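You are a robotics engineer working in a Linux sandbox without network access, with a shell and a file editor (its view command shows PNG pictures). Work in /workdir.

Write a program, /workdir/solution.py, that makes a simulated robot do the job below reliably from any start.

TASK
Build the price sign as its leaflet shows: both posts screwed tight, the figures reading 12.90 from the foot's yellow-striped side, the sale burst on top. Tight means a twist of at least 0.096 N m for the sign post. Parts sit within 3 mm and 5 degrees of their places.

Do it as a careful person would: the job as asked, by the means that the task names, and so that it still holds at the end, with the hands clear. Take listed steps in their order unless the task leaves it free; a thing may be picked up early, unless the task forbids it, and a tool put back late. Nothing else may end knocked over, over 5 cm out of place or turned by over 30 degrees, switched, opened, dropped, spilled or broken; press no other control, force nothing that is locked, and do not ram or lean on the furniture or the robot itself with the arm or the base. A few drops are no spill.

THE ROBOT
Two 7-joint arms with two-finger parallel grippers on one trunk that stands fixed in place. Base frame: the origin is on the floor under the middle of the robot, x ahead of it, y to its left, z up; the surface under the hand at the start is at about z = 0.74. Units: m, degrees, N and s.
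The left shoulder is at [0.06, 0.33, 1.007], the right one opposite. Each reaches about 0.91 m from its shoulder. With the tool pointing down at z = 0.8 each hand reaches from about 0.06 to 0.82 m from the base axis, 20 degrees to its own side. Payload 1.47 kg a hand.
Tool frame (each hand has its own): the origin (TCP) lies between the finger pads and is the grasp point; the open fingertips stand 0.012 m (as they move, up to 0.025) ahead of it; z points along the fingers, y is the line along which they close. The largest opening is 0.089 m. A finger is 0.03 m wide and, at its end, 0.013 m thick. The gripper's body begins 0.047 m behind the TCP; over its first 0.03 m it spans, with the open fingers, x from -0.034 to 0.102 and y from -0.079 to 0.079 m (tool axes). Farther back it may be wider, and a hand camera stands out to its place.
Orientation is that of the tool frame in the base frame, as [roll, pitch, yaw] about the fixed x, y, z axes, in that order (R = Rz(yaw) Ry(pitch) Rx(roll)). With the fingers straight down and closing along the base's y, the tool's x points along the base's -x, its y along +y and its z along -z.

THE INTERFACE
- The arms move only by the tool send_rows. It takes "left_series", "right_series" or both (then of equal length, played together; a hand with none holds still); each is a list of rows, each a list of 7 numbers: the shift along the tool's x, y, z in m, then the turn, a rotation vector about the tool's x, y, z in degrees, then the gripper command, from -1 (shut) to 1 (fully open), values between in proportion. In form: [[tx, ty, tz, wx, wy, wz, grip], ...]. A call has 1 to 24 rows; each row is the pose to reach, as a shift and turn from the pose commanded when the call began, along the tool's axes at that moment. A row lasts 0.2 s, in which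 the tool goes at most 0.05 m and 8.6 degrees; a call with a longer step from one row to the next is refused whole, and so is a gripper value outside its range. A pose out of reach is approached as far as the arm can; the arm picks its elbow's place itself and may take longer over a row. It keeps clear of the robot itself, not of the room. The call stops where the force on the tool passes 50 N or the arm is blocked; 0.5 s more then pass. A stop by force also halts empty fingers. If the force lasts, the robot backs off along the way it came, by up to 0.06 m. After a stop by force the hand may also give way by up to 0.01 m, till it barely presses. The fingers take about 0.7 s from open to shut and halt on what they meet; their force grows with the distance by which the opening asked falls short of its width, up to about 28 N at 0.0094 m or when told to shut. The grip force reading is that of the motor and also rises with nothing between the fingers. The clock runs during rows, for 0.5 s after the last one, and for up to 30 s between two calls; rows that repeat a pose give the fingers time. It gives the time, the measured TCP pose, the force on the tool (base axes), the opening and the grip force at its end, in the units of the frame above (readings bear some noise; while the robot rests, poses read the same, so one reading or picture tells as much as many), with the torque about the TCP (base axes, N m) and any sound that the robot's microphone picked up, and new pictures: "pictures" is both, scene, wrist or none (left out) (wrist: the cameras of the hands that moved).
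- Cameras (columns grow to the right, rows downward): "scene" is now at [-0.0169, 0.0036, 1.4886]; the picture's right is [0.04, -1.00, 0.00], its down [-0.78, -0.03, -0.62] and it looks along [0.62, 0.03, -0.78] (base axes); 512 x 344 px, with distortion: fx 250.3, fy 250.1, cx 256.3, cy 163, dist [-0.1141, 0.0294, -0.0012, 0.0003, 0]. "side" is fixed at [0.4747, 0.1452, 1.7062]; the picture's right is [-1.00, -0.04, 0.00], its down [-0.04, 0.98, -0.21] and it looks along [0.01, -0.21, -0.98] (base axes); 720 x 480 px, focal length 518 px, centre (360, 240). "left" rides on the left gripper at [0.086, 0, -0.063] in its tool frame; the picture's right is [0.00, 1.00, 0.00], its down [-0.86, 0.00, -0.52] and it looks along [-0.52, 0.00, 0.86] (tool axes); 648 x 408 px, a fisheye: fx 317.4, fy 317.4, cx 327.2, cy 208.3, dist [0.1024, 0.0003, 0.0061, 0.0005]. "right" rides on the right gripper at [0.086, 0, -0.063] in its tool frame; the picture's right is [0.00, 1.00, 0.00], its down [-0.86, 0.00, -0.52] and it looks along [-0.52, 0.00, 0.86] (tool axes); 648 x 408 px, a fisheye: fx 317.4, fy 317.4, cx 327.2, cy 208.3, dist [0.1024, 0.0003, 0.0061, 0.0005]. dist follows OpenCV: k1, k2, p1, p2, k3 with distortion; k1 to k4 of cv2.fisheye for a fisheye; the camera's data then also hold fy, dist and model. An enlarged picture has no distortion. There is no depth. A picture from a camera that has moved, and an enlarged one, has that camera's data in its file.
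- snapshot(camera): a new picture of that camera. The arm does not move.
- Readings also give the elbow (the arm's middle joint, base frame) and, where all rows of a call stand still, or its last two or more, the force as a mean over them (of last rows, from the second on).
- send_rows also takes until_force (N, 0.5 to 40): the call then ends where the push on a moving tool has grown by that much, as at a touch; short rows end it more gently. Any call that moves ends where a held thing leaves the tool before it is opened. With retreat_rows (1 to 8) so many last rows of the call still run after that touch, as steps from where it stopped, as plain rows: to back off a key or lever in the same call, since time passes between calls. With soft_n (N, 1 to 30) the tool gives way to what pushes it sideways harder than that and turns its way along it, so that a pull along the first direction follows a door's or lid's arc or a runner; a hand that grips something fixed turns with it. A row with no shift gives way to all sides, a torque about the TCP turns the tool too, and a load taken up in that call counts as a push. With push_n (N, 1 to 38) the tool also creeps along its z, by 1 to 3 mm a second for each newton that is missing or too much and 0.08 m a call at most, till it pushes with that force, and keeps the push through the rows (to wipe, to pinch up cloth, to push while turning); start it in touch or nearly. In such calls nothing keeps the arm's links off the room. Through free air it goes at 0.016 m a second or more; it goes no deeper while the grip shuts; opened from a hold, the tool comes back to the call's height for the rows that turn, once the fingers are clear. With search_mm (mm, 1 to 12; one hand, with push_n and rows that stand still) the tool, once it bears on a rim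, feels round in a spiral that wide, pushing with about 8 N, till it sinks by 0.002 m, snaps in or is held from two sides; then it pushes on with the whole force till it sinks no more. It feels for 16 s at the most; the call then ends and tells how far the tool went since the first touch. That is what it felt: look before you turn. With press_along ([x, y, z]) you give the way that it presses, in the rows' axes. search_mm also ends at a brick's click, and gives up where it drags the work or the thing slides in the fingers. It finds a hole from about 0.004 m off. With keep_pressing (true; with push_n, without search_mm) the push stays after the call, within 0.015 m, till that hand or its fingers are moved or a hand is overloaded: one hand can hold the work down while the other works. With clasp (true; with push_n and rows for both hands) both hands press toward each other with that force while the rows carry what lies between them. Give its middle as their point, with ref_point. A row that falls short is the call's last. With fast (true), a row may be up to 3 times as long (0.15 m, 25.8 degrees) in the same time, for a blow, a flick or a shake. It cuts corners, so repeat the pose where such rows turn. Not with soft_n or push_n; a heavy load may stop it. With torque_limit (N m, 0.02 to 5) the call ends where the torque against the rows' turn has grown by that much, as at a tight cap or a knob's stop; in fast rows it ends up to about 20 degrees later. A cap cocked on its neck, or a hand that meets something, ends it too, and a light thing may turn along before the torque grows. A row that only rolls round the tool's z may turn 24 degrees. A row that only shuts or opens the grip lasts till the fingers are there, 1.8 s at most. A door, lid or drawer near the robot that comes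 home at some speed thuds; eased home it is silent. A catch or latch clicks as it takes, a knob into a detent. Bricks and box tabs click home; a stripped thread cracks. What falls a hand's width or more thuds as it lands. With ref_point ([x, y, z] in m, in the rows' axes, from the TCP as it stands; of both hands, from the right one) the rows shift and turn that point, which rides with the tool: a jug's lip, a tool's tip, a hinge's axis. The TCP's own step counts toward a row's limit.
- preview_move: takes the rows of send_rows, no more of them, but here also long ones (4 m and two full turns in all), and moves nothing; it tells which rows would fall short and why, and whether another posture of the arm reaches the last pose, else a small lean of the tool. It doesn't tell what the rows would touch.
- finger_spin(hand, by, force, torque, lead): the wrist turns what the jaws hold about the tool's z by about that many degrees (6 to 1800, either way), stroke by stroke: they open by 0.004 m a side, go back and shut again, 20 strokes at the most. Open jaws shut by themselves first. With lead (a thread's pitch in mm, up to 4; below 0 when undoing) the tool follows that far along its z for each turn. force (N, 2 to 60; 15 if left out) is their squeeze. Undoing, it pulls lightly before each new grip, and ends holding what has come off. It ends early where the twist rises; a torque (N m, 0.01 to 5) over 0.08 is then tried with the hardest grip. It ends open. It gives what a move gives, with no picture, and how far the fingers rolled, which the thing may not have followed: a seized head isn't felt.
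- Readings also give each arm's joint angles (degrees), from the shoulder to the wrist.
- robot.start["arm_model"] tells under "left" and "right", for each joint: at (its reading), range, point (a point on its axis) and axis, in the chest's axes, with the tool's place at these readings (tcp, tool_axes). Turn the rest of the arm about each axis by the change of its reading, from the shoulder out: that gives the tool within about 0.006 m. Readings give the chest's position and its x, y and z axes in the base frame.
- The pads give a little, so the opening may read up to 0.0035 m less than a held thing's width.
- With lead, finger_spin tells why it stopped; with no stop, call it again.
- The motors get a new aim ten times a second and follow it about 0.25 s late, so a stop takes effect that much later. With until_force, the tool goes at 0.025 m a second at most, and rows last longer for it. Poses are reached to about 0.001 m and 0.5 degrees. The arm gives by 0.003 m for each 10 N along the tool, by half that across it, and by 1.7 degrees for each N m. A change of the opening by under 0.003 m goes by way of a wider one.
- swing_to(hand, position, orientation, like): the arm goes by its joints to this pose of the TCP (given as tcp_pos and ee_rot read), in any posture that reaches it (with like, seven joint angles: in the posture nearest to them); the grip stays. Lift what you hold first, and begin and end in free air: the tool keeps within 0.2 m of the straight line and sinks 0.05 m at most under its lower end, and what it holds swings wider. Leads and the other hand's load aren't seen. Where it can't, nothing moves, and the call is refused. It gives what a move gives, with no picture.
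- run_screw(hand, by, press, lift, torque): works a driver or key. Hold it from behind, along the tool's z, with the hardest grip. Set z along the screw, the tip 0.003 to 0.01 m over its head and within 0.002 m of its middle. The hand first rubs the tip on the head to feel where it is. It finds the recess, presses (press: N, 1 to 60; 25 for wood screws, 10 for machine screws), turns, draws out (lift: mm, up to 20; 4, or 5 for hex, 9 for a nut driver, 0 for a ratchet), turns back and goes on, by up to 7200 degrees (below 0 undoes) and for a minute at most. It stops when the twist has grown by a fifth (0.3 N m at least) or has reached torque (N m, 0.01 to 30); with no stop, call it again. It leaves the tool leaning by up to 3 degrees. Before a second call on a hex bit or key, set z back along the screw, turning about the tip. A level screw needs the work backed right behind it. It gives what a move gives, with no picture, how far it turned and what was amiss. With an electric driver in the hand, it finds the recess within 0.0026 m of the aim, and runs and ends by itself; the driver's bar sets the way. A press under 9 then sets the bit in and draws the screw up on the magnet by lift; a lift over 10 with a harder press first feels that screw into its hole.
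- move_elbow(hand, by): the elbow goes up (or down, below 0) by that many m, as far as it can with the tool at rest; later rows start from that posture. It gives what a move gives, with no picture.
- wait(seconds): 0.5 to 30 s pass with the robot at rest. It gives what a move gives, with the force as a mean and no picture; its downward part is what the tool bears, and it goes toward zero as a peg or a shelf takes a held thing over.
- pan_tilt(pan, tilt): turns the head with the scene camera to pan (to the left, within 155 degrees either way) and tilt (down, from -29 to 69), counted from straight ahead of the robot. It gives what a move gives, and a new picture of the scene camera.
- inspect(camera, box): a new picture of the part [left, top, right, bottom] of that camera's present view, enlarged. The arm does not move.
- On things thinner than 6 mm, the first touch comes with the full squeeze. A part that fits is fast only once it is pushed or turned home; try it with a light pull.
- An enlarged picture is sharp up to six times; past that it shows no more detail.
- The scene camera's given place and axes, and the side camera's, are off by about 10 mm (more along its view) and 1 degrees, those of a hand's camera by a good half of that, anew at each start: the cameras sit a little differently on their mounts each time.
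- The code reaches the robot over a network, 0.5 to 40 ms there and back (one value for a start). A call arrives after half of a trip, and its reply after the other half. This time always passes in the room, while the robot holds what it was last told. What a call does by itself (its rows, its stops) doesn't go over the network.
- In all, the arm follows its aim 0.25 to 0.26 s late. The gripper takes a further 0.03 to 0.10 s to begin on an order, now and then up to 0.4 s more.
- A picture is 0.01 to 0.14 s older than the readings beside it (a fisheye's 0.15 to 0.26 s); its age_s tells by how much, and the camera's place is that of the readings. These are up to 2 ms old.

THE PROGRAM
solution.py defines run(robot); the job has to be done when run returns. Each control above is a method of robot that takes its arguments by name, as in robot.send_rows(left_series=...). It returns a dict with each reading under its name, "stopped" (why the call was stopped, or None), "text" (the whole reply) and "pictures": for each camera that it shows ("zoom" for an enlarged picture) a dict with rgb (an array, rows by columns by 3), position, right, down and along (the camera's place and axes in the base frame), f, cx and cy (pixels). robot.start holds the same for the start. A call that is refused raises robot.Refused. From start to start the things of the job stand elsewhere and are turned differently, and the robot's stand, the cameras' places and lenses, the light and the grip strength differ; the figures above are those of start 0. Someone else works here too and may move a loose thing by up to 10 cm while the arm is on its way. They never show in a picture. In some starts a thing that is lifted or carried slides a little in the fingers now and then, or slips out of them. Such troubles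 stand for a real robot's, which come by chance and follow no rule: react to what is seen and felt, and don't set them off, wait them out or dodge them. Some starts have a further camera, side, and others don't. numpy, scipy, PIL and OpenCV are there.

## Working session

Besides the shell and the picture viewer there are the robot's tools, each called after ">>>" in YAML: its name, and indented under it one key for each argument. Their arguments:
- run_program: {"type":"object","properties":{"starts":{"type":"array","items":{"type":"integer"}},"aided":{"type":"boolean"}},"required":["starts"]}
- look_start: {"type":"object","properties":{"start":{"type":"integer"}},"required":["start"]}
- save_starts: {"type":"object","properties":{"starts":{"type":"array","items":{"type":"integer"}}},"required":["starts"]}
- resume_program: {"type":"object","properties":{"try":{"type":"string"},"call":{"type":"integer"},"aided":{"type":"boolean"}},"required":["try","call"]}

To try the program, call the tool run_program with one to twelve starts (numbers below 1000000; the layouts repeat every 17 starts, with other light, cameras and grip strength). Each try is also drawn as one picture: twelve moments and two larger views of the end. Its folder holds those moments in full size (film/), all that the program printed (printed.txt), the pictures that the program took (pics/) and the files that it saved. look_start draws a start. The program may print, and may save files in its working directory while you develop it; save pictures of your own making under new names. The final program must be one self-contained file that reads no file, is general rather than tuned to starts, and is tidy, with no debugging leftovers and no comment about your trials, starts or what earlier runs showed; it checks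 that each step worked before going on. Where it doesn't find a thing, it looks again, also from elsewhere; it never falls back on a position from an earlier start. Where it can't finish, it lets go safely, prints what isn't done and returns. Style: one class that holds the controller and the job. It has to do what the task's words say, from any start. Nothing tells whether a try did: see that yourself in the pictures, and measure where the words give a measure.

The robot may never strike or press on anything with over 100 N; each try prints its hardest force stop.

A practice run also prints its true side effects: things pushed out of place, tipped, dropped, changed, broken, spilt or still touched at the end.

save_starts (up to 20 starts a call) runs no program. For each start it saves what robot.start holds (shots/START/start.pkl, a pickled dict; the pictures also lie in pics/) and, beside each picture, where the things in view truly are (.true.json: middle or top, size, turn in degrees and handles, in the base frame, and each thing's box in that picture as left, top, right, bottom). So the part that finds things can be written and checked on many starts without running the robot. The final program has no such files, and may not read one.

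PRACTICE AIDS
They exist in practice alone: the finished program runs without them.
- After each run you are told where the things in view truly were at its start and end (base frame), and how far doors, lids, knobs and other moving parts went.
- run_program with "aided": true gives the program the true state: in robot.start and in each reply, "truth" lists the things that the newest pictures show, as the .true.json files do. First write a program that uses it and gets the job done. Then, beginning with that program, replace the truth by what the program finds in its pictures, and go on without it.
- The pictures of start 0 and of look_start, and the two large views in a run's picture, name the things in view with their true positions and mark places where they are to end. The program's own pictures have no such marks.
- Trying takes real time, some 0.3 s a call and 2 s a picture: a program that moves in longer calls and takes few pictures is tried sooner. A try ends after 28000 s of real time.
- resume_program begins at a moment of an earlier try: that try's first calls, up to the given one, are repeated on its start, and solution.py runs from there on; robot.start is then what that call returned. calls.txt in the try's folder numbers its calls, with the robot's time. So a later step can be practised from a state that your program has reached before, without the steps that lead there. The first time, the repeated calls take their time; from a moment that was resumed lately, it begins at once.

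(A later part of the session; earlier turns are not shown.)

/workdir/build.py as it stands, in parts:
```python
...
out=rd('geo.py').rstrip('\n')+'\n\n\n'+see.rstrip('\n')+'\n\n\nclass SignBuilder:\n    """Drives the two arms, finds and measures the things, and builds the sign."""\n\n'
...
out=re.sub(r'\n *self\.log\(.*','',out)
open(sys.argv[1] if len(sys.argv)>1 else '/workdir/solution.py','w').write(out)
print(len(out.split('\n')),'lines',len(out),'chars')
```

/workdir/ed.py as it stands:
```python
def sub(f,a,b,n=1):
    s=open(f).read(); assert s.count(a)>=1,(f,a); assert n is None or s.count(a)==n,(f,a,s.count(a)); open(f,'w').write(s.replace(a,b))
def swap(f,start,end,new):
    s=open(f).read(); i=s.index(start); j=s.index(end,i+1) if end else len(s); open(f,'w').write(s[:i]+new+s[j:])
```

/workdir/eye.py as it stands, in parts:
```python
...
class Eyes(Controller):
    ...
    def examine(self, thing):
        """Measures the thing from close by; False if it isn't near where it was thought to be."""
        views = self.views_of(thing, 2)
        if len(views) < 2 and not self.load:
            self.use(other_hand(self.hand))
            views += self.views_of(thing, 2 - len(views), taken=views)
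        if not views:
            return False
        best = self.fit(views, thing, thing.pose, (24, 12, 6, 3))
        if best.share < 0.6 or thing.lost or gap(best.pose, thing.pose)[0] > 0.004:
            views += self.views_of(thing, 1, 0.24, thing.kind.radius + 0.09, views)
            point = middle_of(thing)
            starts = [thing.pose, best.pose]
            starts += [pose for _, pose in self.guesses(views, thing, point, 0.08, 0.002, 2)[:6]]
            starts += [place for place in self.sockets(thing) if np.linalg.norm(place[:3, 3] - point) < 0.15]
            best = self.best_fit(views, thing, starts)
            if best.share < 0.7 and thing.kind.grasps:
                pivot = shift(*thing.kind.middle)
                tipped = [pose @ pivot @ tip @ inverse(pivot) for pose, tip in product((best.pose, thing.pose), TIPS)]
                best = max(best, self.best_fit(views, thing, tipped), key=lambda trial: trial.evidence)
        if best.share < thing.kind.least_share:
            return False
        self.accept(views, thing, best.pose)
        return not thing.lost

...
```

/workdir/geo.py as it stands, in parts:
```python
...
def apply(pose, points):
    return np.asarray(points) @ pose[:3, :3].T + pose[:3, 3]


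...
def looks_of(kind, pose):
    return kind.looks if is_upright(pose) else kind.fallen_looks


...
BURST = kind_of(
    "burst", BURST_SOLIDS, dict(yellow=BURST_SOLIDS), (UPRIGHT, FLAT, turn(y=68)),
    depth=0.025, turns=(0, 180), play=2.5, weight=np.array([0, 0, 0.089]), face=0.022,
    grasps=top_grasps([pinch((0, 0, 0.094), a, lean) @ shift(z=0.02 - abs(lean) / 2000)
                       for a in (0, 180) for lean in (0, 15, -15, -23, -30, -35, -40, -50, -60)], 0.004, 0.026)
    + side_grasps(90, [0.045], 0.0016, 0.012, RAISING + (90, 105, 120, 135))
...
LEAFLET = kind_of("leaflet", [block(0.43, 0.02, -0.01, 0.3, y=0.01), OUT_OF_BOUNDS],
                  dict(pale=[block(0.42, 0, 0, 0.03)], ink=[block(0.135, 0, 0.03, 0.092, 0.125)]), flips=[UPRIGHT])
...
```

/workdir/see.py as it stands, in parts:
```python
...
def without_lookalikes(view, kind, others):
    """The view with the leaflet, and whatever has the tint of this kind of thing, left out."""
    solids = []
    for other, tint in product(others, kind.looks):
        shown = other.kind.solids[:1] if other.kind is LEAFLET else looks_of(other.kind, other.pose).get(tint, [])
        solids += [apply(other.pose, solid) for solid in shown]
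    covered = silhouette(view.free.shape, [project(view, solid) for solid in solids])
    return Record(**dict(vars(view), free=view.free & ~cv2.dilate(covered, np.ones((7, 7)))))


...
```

```bash
cd /workdir && sed -n 1,260p job.py
```

```text
from eye import *


class Job(Eyes):
    # Planning

    def bare(self, points):
        """Which points lie over the table's plain wood, or over a part that stood on it at the start."""
        disc = cv2.getStructuringElement(cv2.MORPH_ELLIPSE, (21, 21))
        wood = cv2.morphologyEx(self.overview.tints["wood"], cv2.MORPH_CLOSE, disc)
        ground = points * (1, 1, 0) + (0, 0, TABLE)
        wooden = sample(wood, project(self.overview, ground)).reshape(points.shape[:-1]) > 0.5
        return wooden & (self.outside(ground) < 0.068)

    def table_rests(self, part, attitude, count):
        """Poses in which the part has room on the bare table, mostly near by."""
        margin = 0.028 if is_upright(attitude) else 0.008
        spots = np.array([(x, y, TABLE) for x, y in product(np.arange(0.3, 0.8, 0.02), np.arange(-0.36, 0.37, 0.02))])
        spots = spots[(self.distances(spots, [part], table=False) > margin + 0.01) & self.bare(spots)]
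        ways = np.array([turn(z=yaw_of(self.rack.pose) + a) @ attitude for a in range(0, 360, 30)])
        poses = np.array([shift(*spot) @ ways for spot in spots]).reshape(-1, 4, 4)
        points = apply_each(poses, part.kind.marks)
        outward = points - points.mean(1, keepdims=True)
        fringe = points + 0.7 * margin * outward / np.linalg.norm(outward[..., :2] + 1e-9, axis=2, keepdims=True)
        poses = poses[(self.distances(points, [part], table=False).min(1) > margin) & self.bare(fringe).all(1)]
        order = spacing(poses, part.pose) + np.random.default_rng(0).exponential(1.5, len(poses))
        return list(poses[order.argsort()[:count]])

    def rests(self, part):
        """Places where the part can be put down in order to take it anew, and whether each is a socket."""
        kind = part.kind
        berths = [berth @ turn(z=a) for berth in self.berths(part) for a in (kind.turns if kind is POST else (0, 180))]
        if kind is POST and self.load and self.load.misfits:
            berths = []
        ways = [kind.attitudes[0]] if kind in (RAIL, POST) else []
        if not is_upright(part.pose):
            ways += [kind.attitudes[1] @ turn(z=a) for a in (0, 180)]
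        loose = [pose for way in ways
                 for pose in self.table_rests(part, way, 150 if kind is RAIL and is_upright(way) else 36)]
        return [(pose, True) for pose in berths] + [(pose, False) for pose in loose]

    def grasp_costs(self, part, poses, grasps):
        """Cost, by pose of the part, hand and grasp, of holding it there and of lifting it clear."""
        tools = np.array(poses)[:, None] @ np.array([grasp.pose for grasp in grasps])
        costs = np.full((len(poses), len(HANDS), len(grasps)), np.inf)
        lost, part.lost = part.lost, True
        styles = [(grasp.opening, grasp.firm) for grasp in grasps]
        for (index, hand), (opening, firm) in product(enumerate(HANDS), set(styles)):
            chosen = np.array([style == (opening, firm) for style in styles]) & (tools[..., 2, 2] < -0.1)
            for rise in (0, part.kind.depth + HOVER):
                if chosen.any():
                    cost = self.strain(hand, shift(z=rise) @ tools[chosen], opening, margin=0 if firm else -0.0015)
                    costs[:, index][chosen] = cost + (costs[:, index][chosen] if rise else 0)
                    chosen[chosen] = np.isfinite(cost)
        part.lost = lost
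        return costs + 4 * (1 - np.abs(tools[:, None, :, 2, 2])) + [0 if grasp.firm else 3 for grasp in grasps]

    def plan(self, part, relay=True, aside=False):
        """The cheapest first move towards the part's seat: straight there, or to a rest on the way."""
        kind = part.kind
        grasps = kind.grasps + ([Record(**vars(self.load), pose=self.load.grasp)] if self.load else [])
        takes = [part.pose]
        if kind is RAIL and is_upright(part.pose):
            takes += [part.pose @ shift(z=0.03) @ turn(x=a) @ shift(z=-0.028) for a in (-16, -8, 8, 16)]
        if kind is BURST and is_upright(part.pose):
            takes += [shift(*part.pose[:3, 3]) @ turn(z=yaw_of(part.pose)) @ turn(x=a * kind.play) for a in (-1, 0, 1)]
        take = self.grasp_costs(part, takes, grasps)
        take[1:] += 3
        if self.load:
            take[:] = np.inf
            take[0, HANDS.index(self.hand), -1] = 0
        goals = [(self.seat_of(part) @ turn(z=a), True) for a in kind.turns]
        costs = self.grasp_costs(part, [pose for pose, _ in goals], grasps)
        costs[..., [not grasp.firm for grasp in grasps]] = np.inf
        onward = costs.min(0)
        final = not aside and np.isfinite(take.min(0) + onward).any()
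        if not final and relay and (goals := self.rests(part) or goals):
            poses = np.array([pose for pose, _ in goals])
            holding = self.grasp_costs(part, poses, grasps) + 2 * spacing(poses, part.pose)[:, None, None]
            holding[[not socket for _, socket in goals]] += 1
            if self.load:
                onward[:, -1] = np.inf
            else:
                holding[alike(poses, part.pose, 0.015)] = np.inf
            for _ in range(3):
                costs = holding + (holding + onward).min((1, 2), keepdims=True) + 5
                onward = np.minimum(onward, costs.min(0))
        total = costs + take.min(0)
        goal, hand, grasp = np.unravel_index(total.argmin(), total.shape)
        return Record(cost=total.min(), hand=HANDS[hand], grasp=grasps[grasp], final=final, onward=onward,
                      take=inverse(part.pose) @ takes[take[:, hand, grasp].argmin()],
                      goal=goals[goal][0], socket=goals[goal][1])

    def slides(self, part):
        """Poses to which a lying part can be slid straight, on what it lies on or down from that to the table."""
        marks = apply(part.pose, np.vstack([part.kind.weight, part.kind.marks]))
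        marks[:, 2] = np.maximum(marks[:, 2], middle_of(part)[2] + 0.001)
        least = min(0.002, self.distances(marks, [part], table=False).min() - 0.001)
        for heading in range(0, 360, 15):
            for length in np.arange(0.015, 0.16, 0.015):
                way = turn(z=heading)[:3, 0] * length
                if self.distances(marks + way, [part], table=False).min() < least:
                    break
                pose, ground = shift(*way) @ part.pose, (marks + way) * (1, 1, 0) + (0, 0, TABLE + 0.003)
                borne = self.distances(ground, [part], table=False) == 0
                if borne[0]:
                    yield pose
                elif not borne.any() and self.bare(ground).all():
                    yield set_on(part.kind, laid_level(part.kind, pose), TABLE)

    def bearing_point(self, part, heading, lead):
        """Where the fingertips move a lying part: on it, that far ahead of its centre; without a lead, behind it."""
        kind, centre = part.kind, apply(part.pose, part.kind.weight)
        half_height = np.min(np.ptp(kind.corners, axis=0) / (2 * np.abs(part.pose[2, :3]) + 1e-9))
        if lead is not None:
            return centre + heading * lead * kind.face + (0, 0, half_height)
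        marks = apply(part.pose, kind.marks) - centre
        in_line = marks[np.abs(np.cross(marks, heading)[:, 2]) < 0.014]
        return centre + heading * (np.min(in_line @ heading, initial=0) - 0.012) + (0, 0, 0.002 - half_height)

    def best_slide(self, part, onward):
        """A way to slide the part with the shut fingertips to where it can be taken, or at least has more room."""
        kind, poses = part.kind, np.array(list(self.slides(part)))
        if not len(poses):
            return None
        points = poses[:, :3, :3] @ kind.weight + poses[:, :3, 3]
        ways = (points - apply(part.pose, kind.weight)) * (1, 1, 0)
        takes = self.grasp_costs(part, poses, kind.grasps) + onward
        choices = np.isfinite(takes).sum((1, 2))
        costs = np.minimum(takes.min((1, 2)), 60) + 12 / (0.5 + choices) + 15 * np.linalg.norm(ways, axis=1)
        costs -= 60 * np.minimum(0.1, self.distances(points + (0, 0, 0.06), [part], table=False))
        costs += 80 * np.maximum(0, self.outside(points))
        futile = [move for move in self.past_slides if np.linalg.norm(move.start - middle_of(part)) < 0.006]
        for lead, way in product((None, 0, 0.5, 1), ways[costs.argsort()[:max(30, np.count_nonzero(choices))]]):
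            if any(move.lead == lead and unit(move.way) @ unit(way) > 0.9 for move in futile):
                continue
            presses = shift(*self.bearing_point(part, unit(way), lead)) @ PRESSES
            way = way + 0.01 * (lead is None) * unit(way)
            stages = [(presses, None if lead is None else part), (presses @ shift(z=-0.04), None)]
            stages += [(shift(*way * share) @ presses, part) for share in (1, 0.7, 0.4, 0.2)]
            strains = np.tile(3 * presses[:, 2, 2], (len(HANDS), 1))
            for (hand, strain), (stage, target) in product(zip(HANDS, strains), stages):
                if (open_to := np.isfinite(strain)).any():
                    strain[open_to] += self.strain(hand, stage[open_to], 0, target)
            if np.isfinite(strains).any():
                hand, press = np.unravel_index(strains.argmin(), strains.shape)
                return Record(hand=HANDS[hand], press=presses[press], way=way, lead=lead, start=middle_of(part))
        return None

    def spin_pose(self, hand, post):
        """Where the hand has room to turn a quarter each way round the seated post, and at what cost."""
        poses = np.array([self.seat_of(post) @ pinch((0, 0, 0.024), a, 0) for a in range(0, 360, 10)])
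        costs = self.strain(hand, poses, 0.03, post)
        windows = np.max([np.roll(costs, k) for k in range(-9, 10)], 0) + costs
        return windows.min(), poses[windows.argmin()]

    def hardship(self, foot_pose):
        """How hard the posts and the burst would be to fit with the foot standing there."""
        before = [(thing, thing.pose) for thing in self.things]
        self.foot.pose = foot_pose
        cost = sum(min(self.spin_pose(hand, post)[0] for hand in HANDS) for post in self.posts)
        for part in self.steps[:-1]:
            part.pose = self.seat_of(part)
        self.burst.pose = shift(x=0.005) @ self.burst.pose
        if np.isfinite(cost):
            cost += self.plan(self.burst, relay=False).cost
        for thing, pose in before:
            thing.pose = pose
        return cost

    def stretch(self, foot_pose):
        """The larger of the studs' distances from the nearer shoulder."""
        shoulders = np.array([arm.points[0][:2] for arm in self.arms.values()])
        return max(np.linalg.norm(apply(foot_pose, (x, 0, 0))[:2] - shoulders, axis=1).min() for x in STUDS)

    def pulls(self):
        """Ways to draw the foot along by a stud; it trails behind the hand like a cart."""
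        rim = np.array([(x, y, 0.005) for x in np.linspace(-0.1, 0.1, 11) for y in np.linspace(-0.045, 0.045, 5)])

        def room(pose, *without):
            return self.distances(apply(pose, rim), (self.foot, *without), table=False).min()

        least = min(0.012, room(self.foot.pose) - 0.001)
        for stud, heading in product(STUDS, range(0, 360, 15)):
            way, pose, blocked = turn(z=heading)[:3, 0], self.foot.pose, False
            grips = np.array([hand_pose((0, 0, 0), heading + side) for side in (-90, 90)])
            for length in np.arange(0.015, 0.14, 0.015):
                swerve = np.degrees(0.015 * (way @ pose[:3, 1]) / FOOT_TRAIL) * np.sign(stud)
                pose = shift(*way * 0.015) @ pose @ shift(x=stud) @ turn(z=swerve) @ shift(x=-stud)
                if room(pose, self.rail) < least:
                    break
                blocked = blocked or room(pose) < least
                cost = 10 * length + 1.5 * blocked + 200 * max(0, self.stretch(pose) - 0.68)
                yield Record(stud=(stud, 0, FOOT_TOP + FINGERTIP + 0.002), way=way * length, grips=grips, pose=pose,
                             blocked=blocked, cost=cost)

    def best_pull(self):
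        found = []
        for pull in sorted(self.pulls(), key=lambda pull: pull.cost):
            grips = shift(*apply(self.foot.pose, pull.stud)) @ pull.grips
            ends = shift(*pull.way) @ grips
            costs = np.array([self.strain(hand, grips, 0.03) + self.strain(hand, ends, 0.008, self.foot)
                              for hand in HANDS])
            if np.isfinite(costs).any():
                hand, side = np.unravel_index(costs.argmin(), costs.shape)
                pull.hand, pull.grip = HANDS[hand], pull.grips[side]
                pull.cost += min(20, self.hardship(pull.pose))
                found.append(pull)
                if len(found) == 24:
                    break
        return min(found, key=lambda pull: pull.cost, default=None)

    # Handling the parts

    def grip(self, thing, grasp_at, width, opening):
        """Comes down on the thing and shuts the fingers on it; grasp_at gives the tool's pose as the thing stands."""
        self.jaws(opening)
        self.reach(shift(z=0.035) @ grasp_at() @ shift(z=-0.02))
        if thing in (self.foot, self.rail):
            self.confirm(thing)
        goal = grasp_at()
        self.settle(shift(z=0.01) @ goal @ shift(z=-0.02))
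        if self.line(goal, 0.005, until_force=4):
            self.rise(0.001)
        else:
            self.settle(goal)
        if gap(self.tool(), goal)[0] > 0.005 or abs(self.jaws(0) - width) > 0.003:
            self.shunned[self.hand].append((goal, 1.5))
            raise Mishap(f"the fingers missed the {thing.kind.name}")

    def withdraw(self):
        """Takes the open fingers back off the part and up."""
        self.line(self.tool() @ shift(z=-0.02), 0.01)
        self.rise(0.04)

    def take(self, part, move):
        grasp = move.grasp
        self.grip(part, lambda: part.pose @ move.take @ grasp.pose, grasp.width, grasp.opening)
        self.load = Record(part=part, grasp=grasp.pose, first=grasp.pose, width=grasp.width, opening=grasp.opening,
                           firm=grasp.firm, flat=grasp.firm and part.kind in (TILE, BURST), misfits=0)
        if part.kind in (TILE, BURST):
            self.straighten(part)
        self.rise(part.kind.depth + HOVER)

    def straighten(self, part):
        """Sets the held part straight if it is cocked in a socket, where it would jam when pulled."""
        for place, flip in product(self.sockets(part), part.kind.flips):
            step = inverse(place) @ part.pose @ flip
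            inside = np.hypot(*step[:2, 3]) < 0.01 and -0.005 < step[2, 3] < part.kind.depth
            if inside and 4 < np.linalg.norm(turn_of(step)) < 40:
                self.line(shift(z=max(0, step[2, 3])) @ place @ flip @ self.load.grasp, 0.002)
                self.log("  STRAIGHTENED", step[:3, 3] * 1000, turn_of(step), self.reading("wrist_force"))

    def lower(self, part, move, place):
        """Lowers the held part into the place, feeling round if it meets the rim; returns whether it is in."""
        goal = place @ self.load.grasp
        depth = part.kind.depth if move.socket else 0
        above, below = shift(z=depth + 0.003) @ goal, shift(z=-0.025) @ goal
        if not self.line(above, 0.005, until_force=3):
            self.settle(above)
```

```bash
cd /workdir && sed -n 261,503p job.py; cat build.py
```

```text
            self.line(below, 0.002, until_force=3)
        if not move.socket:
            return True
        bottom = goal[2, 3] + THREAD * (part.kind is POST and move.final)
        entered = bottom + 0.003 if part.kind is RAIL else above[2, 3] - 0.006
        if bottom + 0.002 < self.tool()[2, 3] < above[2, 3] + 0.001:
            self.line(below, 0.002, until_force=4)
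        height = self.tool()[2, 3]
        if height > above[2, 3] + 0.001:
            self.load.grasp = shift(z=height - above[2, 3] + 0.003) @ self.load.grasp
            self.load.misfits += 2 * (part.kind is POST)
        elif height > entered:
            stopped = self.rows([self.tool()] * 2, push_n=6, search_mm=4, press_along=(-self.tool()[2, :3]).tolist())
            return self.tool()[2, 3] < entered or part.kind is not RAIL and "sank" in (stopped or "")
        return height < entered

    def put(self, part, move):
        """Carries the held part to the move's goal and lets go of it there, if it goes in."""
        load, place = self.load, move.goal
        turned = inverse(self.seat_of(part)) @ place @ turn(z=(0, 0.7, -0.7)[load.misfits % 3])
        hover = shift(z=part.kind.depth + HOVER)
        self.reach(shift(z=0.025 * (part.kind is POST and load.firm)) @ hover @ place @ load.grasp)
        if move.final:
            self.confirm(self.foot)
            if part.base is self.rail:
                self.glance(self.rail)
            place = self.seat_of(part) @ turned
        if part.kind is not POST:
            self.gauge()
        self.settle(hover @ place @ load.grasp)
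        if load.flat and not load.misfits and gap(load.grasp, load.first)[0] > 0.007:
            load.misfits = 1
            return
        if not self.lower(part, move, place) and load.misfits < 5:
            load.misfits += 1
            return self.rise(part.kind.depth + HOVER)
        part.pose, self.load = place, None
        self.jaws(min(load.opening, load.width + 0.012))
        if part.kind is POST and move.final:
            self.screw(part)
        self.withdraw()

    def screw(self, post):
        """Turns the post, which stands between the open fingers, till it is tight."""
        pose = self.spin_pose(self.hand, post)[1]
        pose[:2, 3] = self.tool()[:2, 3]
        if self.swing(shift(z=self.tool()[2, 3] - pose[2, 3]) @ pose):
            self.settle(pose)
        for _ in range(2):
            stopped = self.call("finger_spin", hand=self.hand, by=1440, lead=1.25, torque=0.14)["stopped"]
            post.tight = "torque" in (stopped or "")
            if post.tight:
                break
        self.jaws(0.036)

    def tighten(self, post):
        """Screws in a post that stands loose on its stud."""
        self.use(min(HANDS, key=lambda hand: self.spin_pose(hand, post)[0]))
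        self.grip(post, lambda: self.spin_pose(self.hand, post)[1], 0.02, 0.036)
        self.jaws(0.032)
        self.screw(post)
        self.withdraw()

    def slide(self, part, onward):
        """Slides a lying part that the fingers cannot take to a better place."""
        move = None if self.load or is_upright(part.pose) else self.best_slide(part, onward)
        if move is None:
            raise Unfinished(f"the {part.kind.name} cannot be brought to its place")
        self.use(move.hand)
        self.jaws(0)
        self.reach(move.press @ shift(z=-0.04))
        self.settle(move.press @ shift(z=-0.012))
        touched = self.line(shift(z=-0.006) @ move.press, 0.002, until_force=2)
        self.past_slides.append(move)
        if move.lead is None:
            self.rise(0.001 if touched else 0.006)
            self.line(shift(*move.way) @ self.tool(), 0.005, until_force=8)
        elif touched:
            path = between(self.tool(), shift(*move.way) @ self.tool(), 0.007)
            self.rows(path, push_n=3, press_along=(-self.tool()[2, :3]).tolist())
        part.pose = shift(*move.way * (0.8 if move.lead is None else 0.4)) @ part.pose
        self.rise(0.004)
        self.withdraw()

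    def at_seat(self, part):
        flips = [UPRIGHT] if part.kind is TILE else [UPRIGHT, shift(z=THREAD)] if part.kind is POST else part.kind.flips
        return any(sits(part.kind, part.pose, self.seat_of(part) @ flip) for flip in flips)

    def check(self, part):
        """Measures the part and notes whether it is in its place in the sign."""
        self.locate(part)
        borne = part.tight if part.kind is POST else part is self.rail or self.rail.placed
        part.placed = borne and self.at_seat(part)
        if part.placed and part is self.rail and part.pose[:3, 0] @ self.foot.pose[:3, 0] < 0:
            part.pose = part.pose @ turn(z=180)
        return part.placed

    def advance(self, part, aside=False):
        """Moves the part into its seat, or one step towards it."""
        if not self.load:
            if not part.lost:
                self.use(self.plan(part, aside=aside).hand)
            if self.check(part):
                return
        elif self.load.flat and self.load.misfits:
            self.gauge_from_side()
        if not self.load and part.kind is POST and self.at_seat(part):
            self.tighten(part)
        else:
            move = self.plan(part, aside=aside)
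            if np.isinf(move.cost):
                return self.slide(part, move.onward)
            self.use(move.hand)
            if not self.load:
                self.take(part, move)
            self.put(part, move)
            if self.load or not move.final:
                return
        if not self.check(part):
            raise Mishap(f"the {part.kind.name} is not in its place")

    def draw_foot_near(self):
        """Draws the foot a step towards the robot if the arms could not work on it; returns whether it may stay."""
        if self.hardship(self.foot.pose) < 6 and self.stretch(self.foot.pose) < 0.7:
            return True
        pull = self.best_pull()
        if pull is None:
            return True
        if pull.blocked:
            self.things.append(Record(kind=FOOT, pose=pull.pose, lost=False))
            try:
                self.advance(self.rail, aside=True)
            finally:
                self.things.pop()
            return False
        self.use(pull.hand)
        self.grip(self.foot, lambda: shift(*apply(self.foot.pose, pull.stud)) @ pull.grip, 0.008, 0.024)
        self.line(shift(*pull.way) @ self.tool(), 0.006)
        self.jaws(0.03)
        self.withdraw()
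        self.foot.pose = pull.pose
        self.follow_foot()
        self.locate(self.foot)
        return False

    def review(self):
        """Measures the foot, and every part on the posts, anew."""
        before = self.foot.pose
        self.locate(self.foot)
        if not is_near(before, self.foot.pose, 0.01, 5) and not all(post.placed for post in self.posts):
            self.within_reach = False
        for part in self.steps[len(self.posts):]:
            if part.placed and not self.load:
                self.check(part)

    def set_down(self):
        """Lowers whatever is between the fingers till it touches something, and lets go of it."""
        self.load = None
        if self.opening[self.hand] == 0 and self.reading("gripper_width") > 0.003:
            self.line(shift(z=-0.2) @ self.tool(), 0.005, until_force=2)
        self.jaws(self.reading("gripper_width") + 0.014)
        if self.tool()[2, 3] < TABLE + 0.25:
            self.withdraw()

    def recover(self):
        """After a mishap: gets the hand clear and sees how the sign stands."""
        if self.load:
            self.rise(0.03)
        else:
            self.set_down()
        for part in self.steps:
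            if part.lost:
                self.locate(part)
        self.review()

    def get_ready(self):
        """Surveys the table, with the head turned another way each time that this fails."""
        for pan in (0, 12, -12, 6, -6):
            with suppress(Mishap, Unfinished, self.robot.Refused):
                return self.survey(pan)
        raise Unfinished("the things on the table cannot be made out")

    def lay_out(self):
        """Gives each part its seat, and lists the parts in the leaflet's order."""
        figures = [self.tiles[figure] for figure in SOCKETS]
        for post, x in zip(self.posts, STUDS):
            post.base, post.seat, post.tight = self.foot, shift(x, 0, FOOT_TOP), False
        self.rail.base, self.rail.seat = self.foot, shift(z=FOOT_TOP + POST_BODY)
        for part, x in zip(figures + [self.burst], [*SOCKETS.values(), 0]):
            part.base, part.seat = self.rail, shift(x, 0, SOCKET_FLOOR)
        self.steps = self.posts + [self.rail] + figures + [self.burst]

    def riders(self):
        """The parts that stand in the rail; they have to come out before it can be fitted anew."""
        return [part for part in self.steps if part.base is self.rail and is_upright(part.pose)
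                and gap(part.pose, self.seat_of(part))[0] < 0.02]

    def work(self):
        """Does the next thing that is to do; returns whether the sign is finished."""
        part = next((part for part in self.steps if not part.placed), None)
        if self.load:
            held = self.load.part
            self.advance(held, aside=self.load.misfits >= 3 or held is not part or not self.within_reach)
        elif not self.within_reach:
            self.within_reach = self.draw_foot_near()
        elif part is self.rail and (riders := self.riders()):
            self.advance(riders[0], aside=True)
        elif part:
            self.advance(part)
        else:
            self.review()
            return all(part.placed for part in self.steps)
        return False

    def build(self):
        """Works till the sign is finished, and starts afresh from what it sees after each mishap."""
        self.get_ready()
        self.lay_out()
        trouble = None
        for _ in range(70):
            try:
                if trouble:
                    self.recover()
                    trouble = None
                if self.work():
                    return
            except (Mishap, self.robot.Refused) as mishap:
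                trouble = mishap
                self.log("MISHAP", mishap)
        raise Unfinished(trouble or "the parts do not stay in their places")

    def run(self):
        try:
            self.build()
            print("The sign is built.")
        except Unfinished as reason:
            missing = [f"tile {part.figure}" if part.kind is TILE else part.kind.name
                       for part in self.steps if not part.placed]
            print(f"Not done, because {reason}. Still to be fitted: {', '.join(missing) or 'everything'}.")
            with suppress(self.robot.Refused):
                self.set_down()
        with suppress(Mishap, Unfinished, self.robot.Refused):
            self.park()
"""Joins the parts into one file."""
import re,sys
def rd(f): return open('/workdir/'+f).read()
def body(f):
    s=rd(f); return s[s.index('\n',s.index('\nclass ')+1)+1:].rstrip('\n')
see=rd('see.py'); see=see[see.index('# Pictures.'):]
out=rd('geo.py').rstrip('\n')+'\n\n\n'+see.rstrip('\n')+'\n\n\nclass SignBuilder:\n    """Drives the two arms, finds and measures the things, and builds the sign."""\n\n'
out+='\n\n'.join(body(f) for f in('ctl.py','eye.py','job.py'))+'\n\n\ndef run(robot):\n    SignBuilder(robot).run()\n'
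out=re.sub(r'\n *self\.log\(.*','',out)
open(sys.argv[1] if len(sys.argv)>1 else '/workdir/solution.py','w').write(out)
print(len(out.split('\n')),'lines',len(out),'chars')
```

```bash
cd /workdir && mkdir -p old5 && cp geo.py see.py ctl.py eye.py job.py old5/ && cat > e10.py <<'EOF'
from ed import sub
sub('job.py','self.shunned[self.hand].append((goal, 1.5))','self.shunned[self.hand].append((goal, 5))')
sub('see.py','''    """The view with the leaflet, and whatever has the tint of this kind of thing, left out."""
    solids = []
    for other, tint in product(others, kind.looks):
        shown = other.kind.solids[:1] if other.kind is LEAFLET else looks_of(other.kind, other.pose).get(tint, [])
        solids += [apply(other.pose, solid) for solid in shown]
''','''    """The view without what has the tint of this kind of thing; only the burst stands out against the leaflet."""
    solids = []
    for other, tint in product(others, kind.looks):
        pictured = other.kind is LEAFLET and kind is not BURST
        shown = other.kind.solids[:1] if pictured else looks_of(other.kind, other.pose).get(tint, [])
        solids += [apply(other.pose, solid) for solid in shown]
''')
sub('geo.py','depth=0.025, turns=(0, 180), play=2.5, weight=np.array([0, 0, 0.089]), face=0.022,','depth=0.025, turns=(0, 180), play=2.5, weight=np.array([0, 0, 0.089]), face=0.022, least_share=0.55,')
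sub('eye.py','0.08, 0.002, 2)[:6]]','0.08, 0.002, 2)[:9]]')
EOF
PYTHONPATH=. python e10.py && diff old5/see.py see.py; python build.py && awk 'length>120' solution.py; grep -n "self.log" solution.py; python -c "import solution; print('ok')"; python -m pyflakes solution.py 2>&1 | head; grep -h "burst" runs/037*/log.txt runs/038*/log.txt | head -20
```

```text
42c42
<     """The view with the leaflet, and whatever has the tint of this kind of thing, left out."""
---
>     """The view without what has the tint of this kind of thing; only the burst stands out against the leaflet."""
45c45,46
<         shown = other.kind.solids[:1] if other.kind is LEAFLET else looks_of(other.kind, other.pose).get(tint, [])
---
>         pictured = other.kind is LEAFLET and kind is not BURST
>         shown = other.kind.solids[:1] if pictured else looks_of(other.kind, other.pose).get(tint, [])
1738 lines 92189 chars
ok
python3.13: No module named pyflakes
6 c6 [2] spot burst in its stand [748.4 -73.6 740. ] yaw 135.0 z[0.0, 0.0, 1.0] 
74 c72 [10] spot burst in its stand [786.  -98.4 740. ] yaw 135.0 z[0.0, 0.0, 1.0] 
111 c112 [14] exam 4 burst in its stand l True 3 share 0.97 [ 782.4 -101.4  740. ] yaw 134.8 z[-0.0, 0.04, 1.0] 
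928 c580 [90] exam 55 burst l True 2 share 0.99 [ 782.5 -101.3  748. ] yaw 134.8 z[0.0, 0.04, 1.0] | err [-0.6  0.   0.4] -0.2 tilt 2 z[0.748, 0.877]
928 c580 [91] TAKE burst left cost 2.8 final firm lean 35
928 c580 [91] SLID burst 18 mm 1 deg
950 c597 [91] gauge 58 burst  True share 0.66 [ 0.  -0.  -3.2] [-0. -0.  0.] | err [-0.3  0.2 14.3] -0.2 tilt 1 z[0.878, 1.008] <<<<<
958 c602 [91]   lower burst True off [-0.  -0.9 14.6]
972 c613 [92] exam 59 burst l True 2 share 0.98 [646.1  98.8 842. ] yaw 121.1 z[0.0, -0.03, 1.0] | err [ 0.1  0.5 -0.5] 0.1 tilt 2 z[0.842, 0.971]
972 c613 [92] PLACED burst
1090 c679 [105] exam 66 burst l True 2 share 0.97 [646.   98.6 842. ] yaw -59.0 z[-0.0, 0.03, 1.0] | err [ 0.  -0.5 -0.5] 0.0 tilt 2 z[0.842, 0.971]
1090 c679 [105] PLACED burst
6 c6 [2] spot burst in its stand [834.  -58.4 740. ] yaw 135.0 z[0.0, 0.0, 1.0] 
82 c72 [11] spot burst in its stand [824.4 -62.4 740. ] yaw 135.0 z[0.0, 0.0, 1.0] 
123 c113 [14] exam 4 burst in its stand l True 3 share 0.89 [817.7 -66.1 740. ] yaw -45.0 z[-0.0, -0.04, 1.0] 
1067 c638 [95] exam 65 burst l True 2 share 0.97 [818.1 -65.8 748. ] yaw -45.0 z[0.0, -0.04, 1.0] | err [-0.   0.1  0.4] -0.0 tilt 2 z[0.748, 0.877]
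1067 c638 [95] TAKE burst left cost 4.5 final firm lean 40
1067 c638 [95] SLID burst 22 mm -3 deg
1084 c648 [95] MISHAP the burst slipped out of the fingers
1093 c672 [104] likely burst [(0.71, [812, -62, 820]), (0.51, [848, -68, 804])]
```

```bash
cd /workdir && grep -h "exam [0-9]* burst [lr] " runs/03[2-8]*/log.txt | sed -E 's/.* (True|False) [0-9]+ share ([0-9.]+).*/\2 \1/' | sort -n | uniq -c | head -30; grep -h "exam [0-9]* burst [lr] True" runs/03[2-8]*/log.txt | awk '{for(i=1;i<=NF;i++) if($i=="share" && $(i+1)<0.75) print}' | cut -c1-220
```

```text
      2 0.00 False
      4 0.01 False
      2 0.02 False
      1 0.03 False
      1 0.07 False
      2 0.08 False
      1 0.09 False
      1 0.12 False
      1 0.45 True
      1 0.66 True
      1 0.86 True
      1 0.87 True
      1 0.88 True
      1 0.89 True
      1 0.90 True
      1 0.91 True
      1 0.92 True
      4 0.93 True
     12 0.94 True
     17 0.95 True
     25 0.96 True
     34 0.97 True
     22 0.98 True
      6 0.99 True
1498 c860 [128] exam 82 burst r True 3 share 0.66 [ 907.5 -360.1  742. ] yaw 72.5 z[0.0, 1.0, -0.0] | err [-56.   18.5  -2. ] -0.5 tilt 90 z[0.742, 0.746] <<<<<
1781 c993 [162] exam 98 burst r True 3 share 0.45 [ 988.4 -146.7  735.3] yaw 169.4 z[-0.01, -0.13, 0.99] | err [-2.5 -2.5 -4.8] 31.4 tilt 171 z[0.731, 0.876] <<<<<
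```

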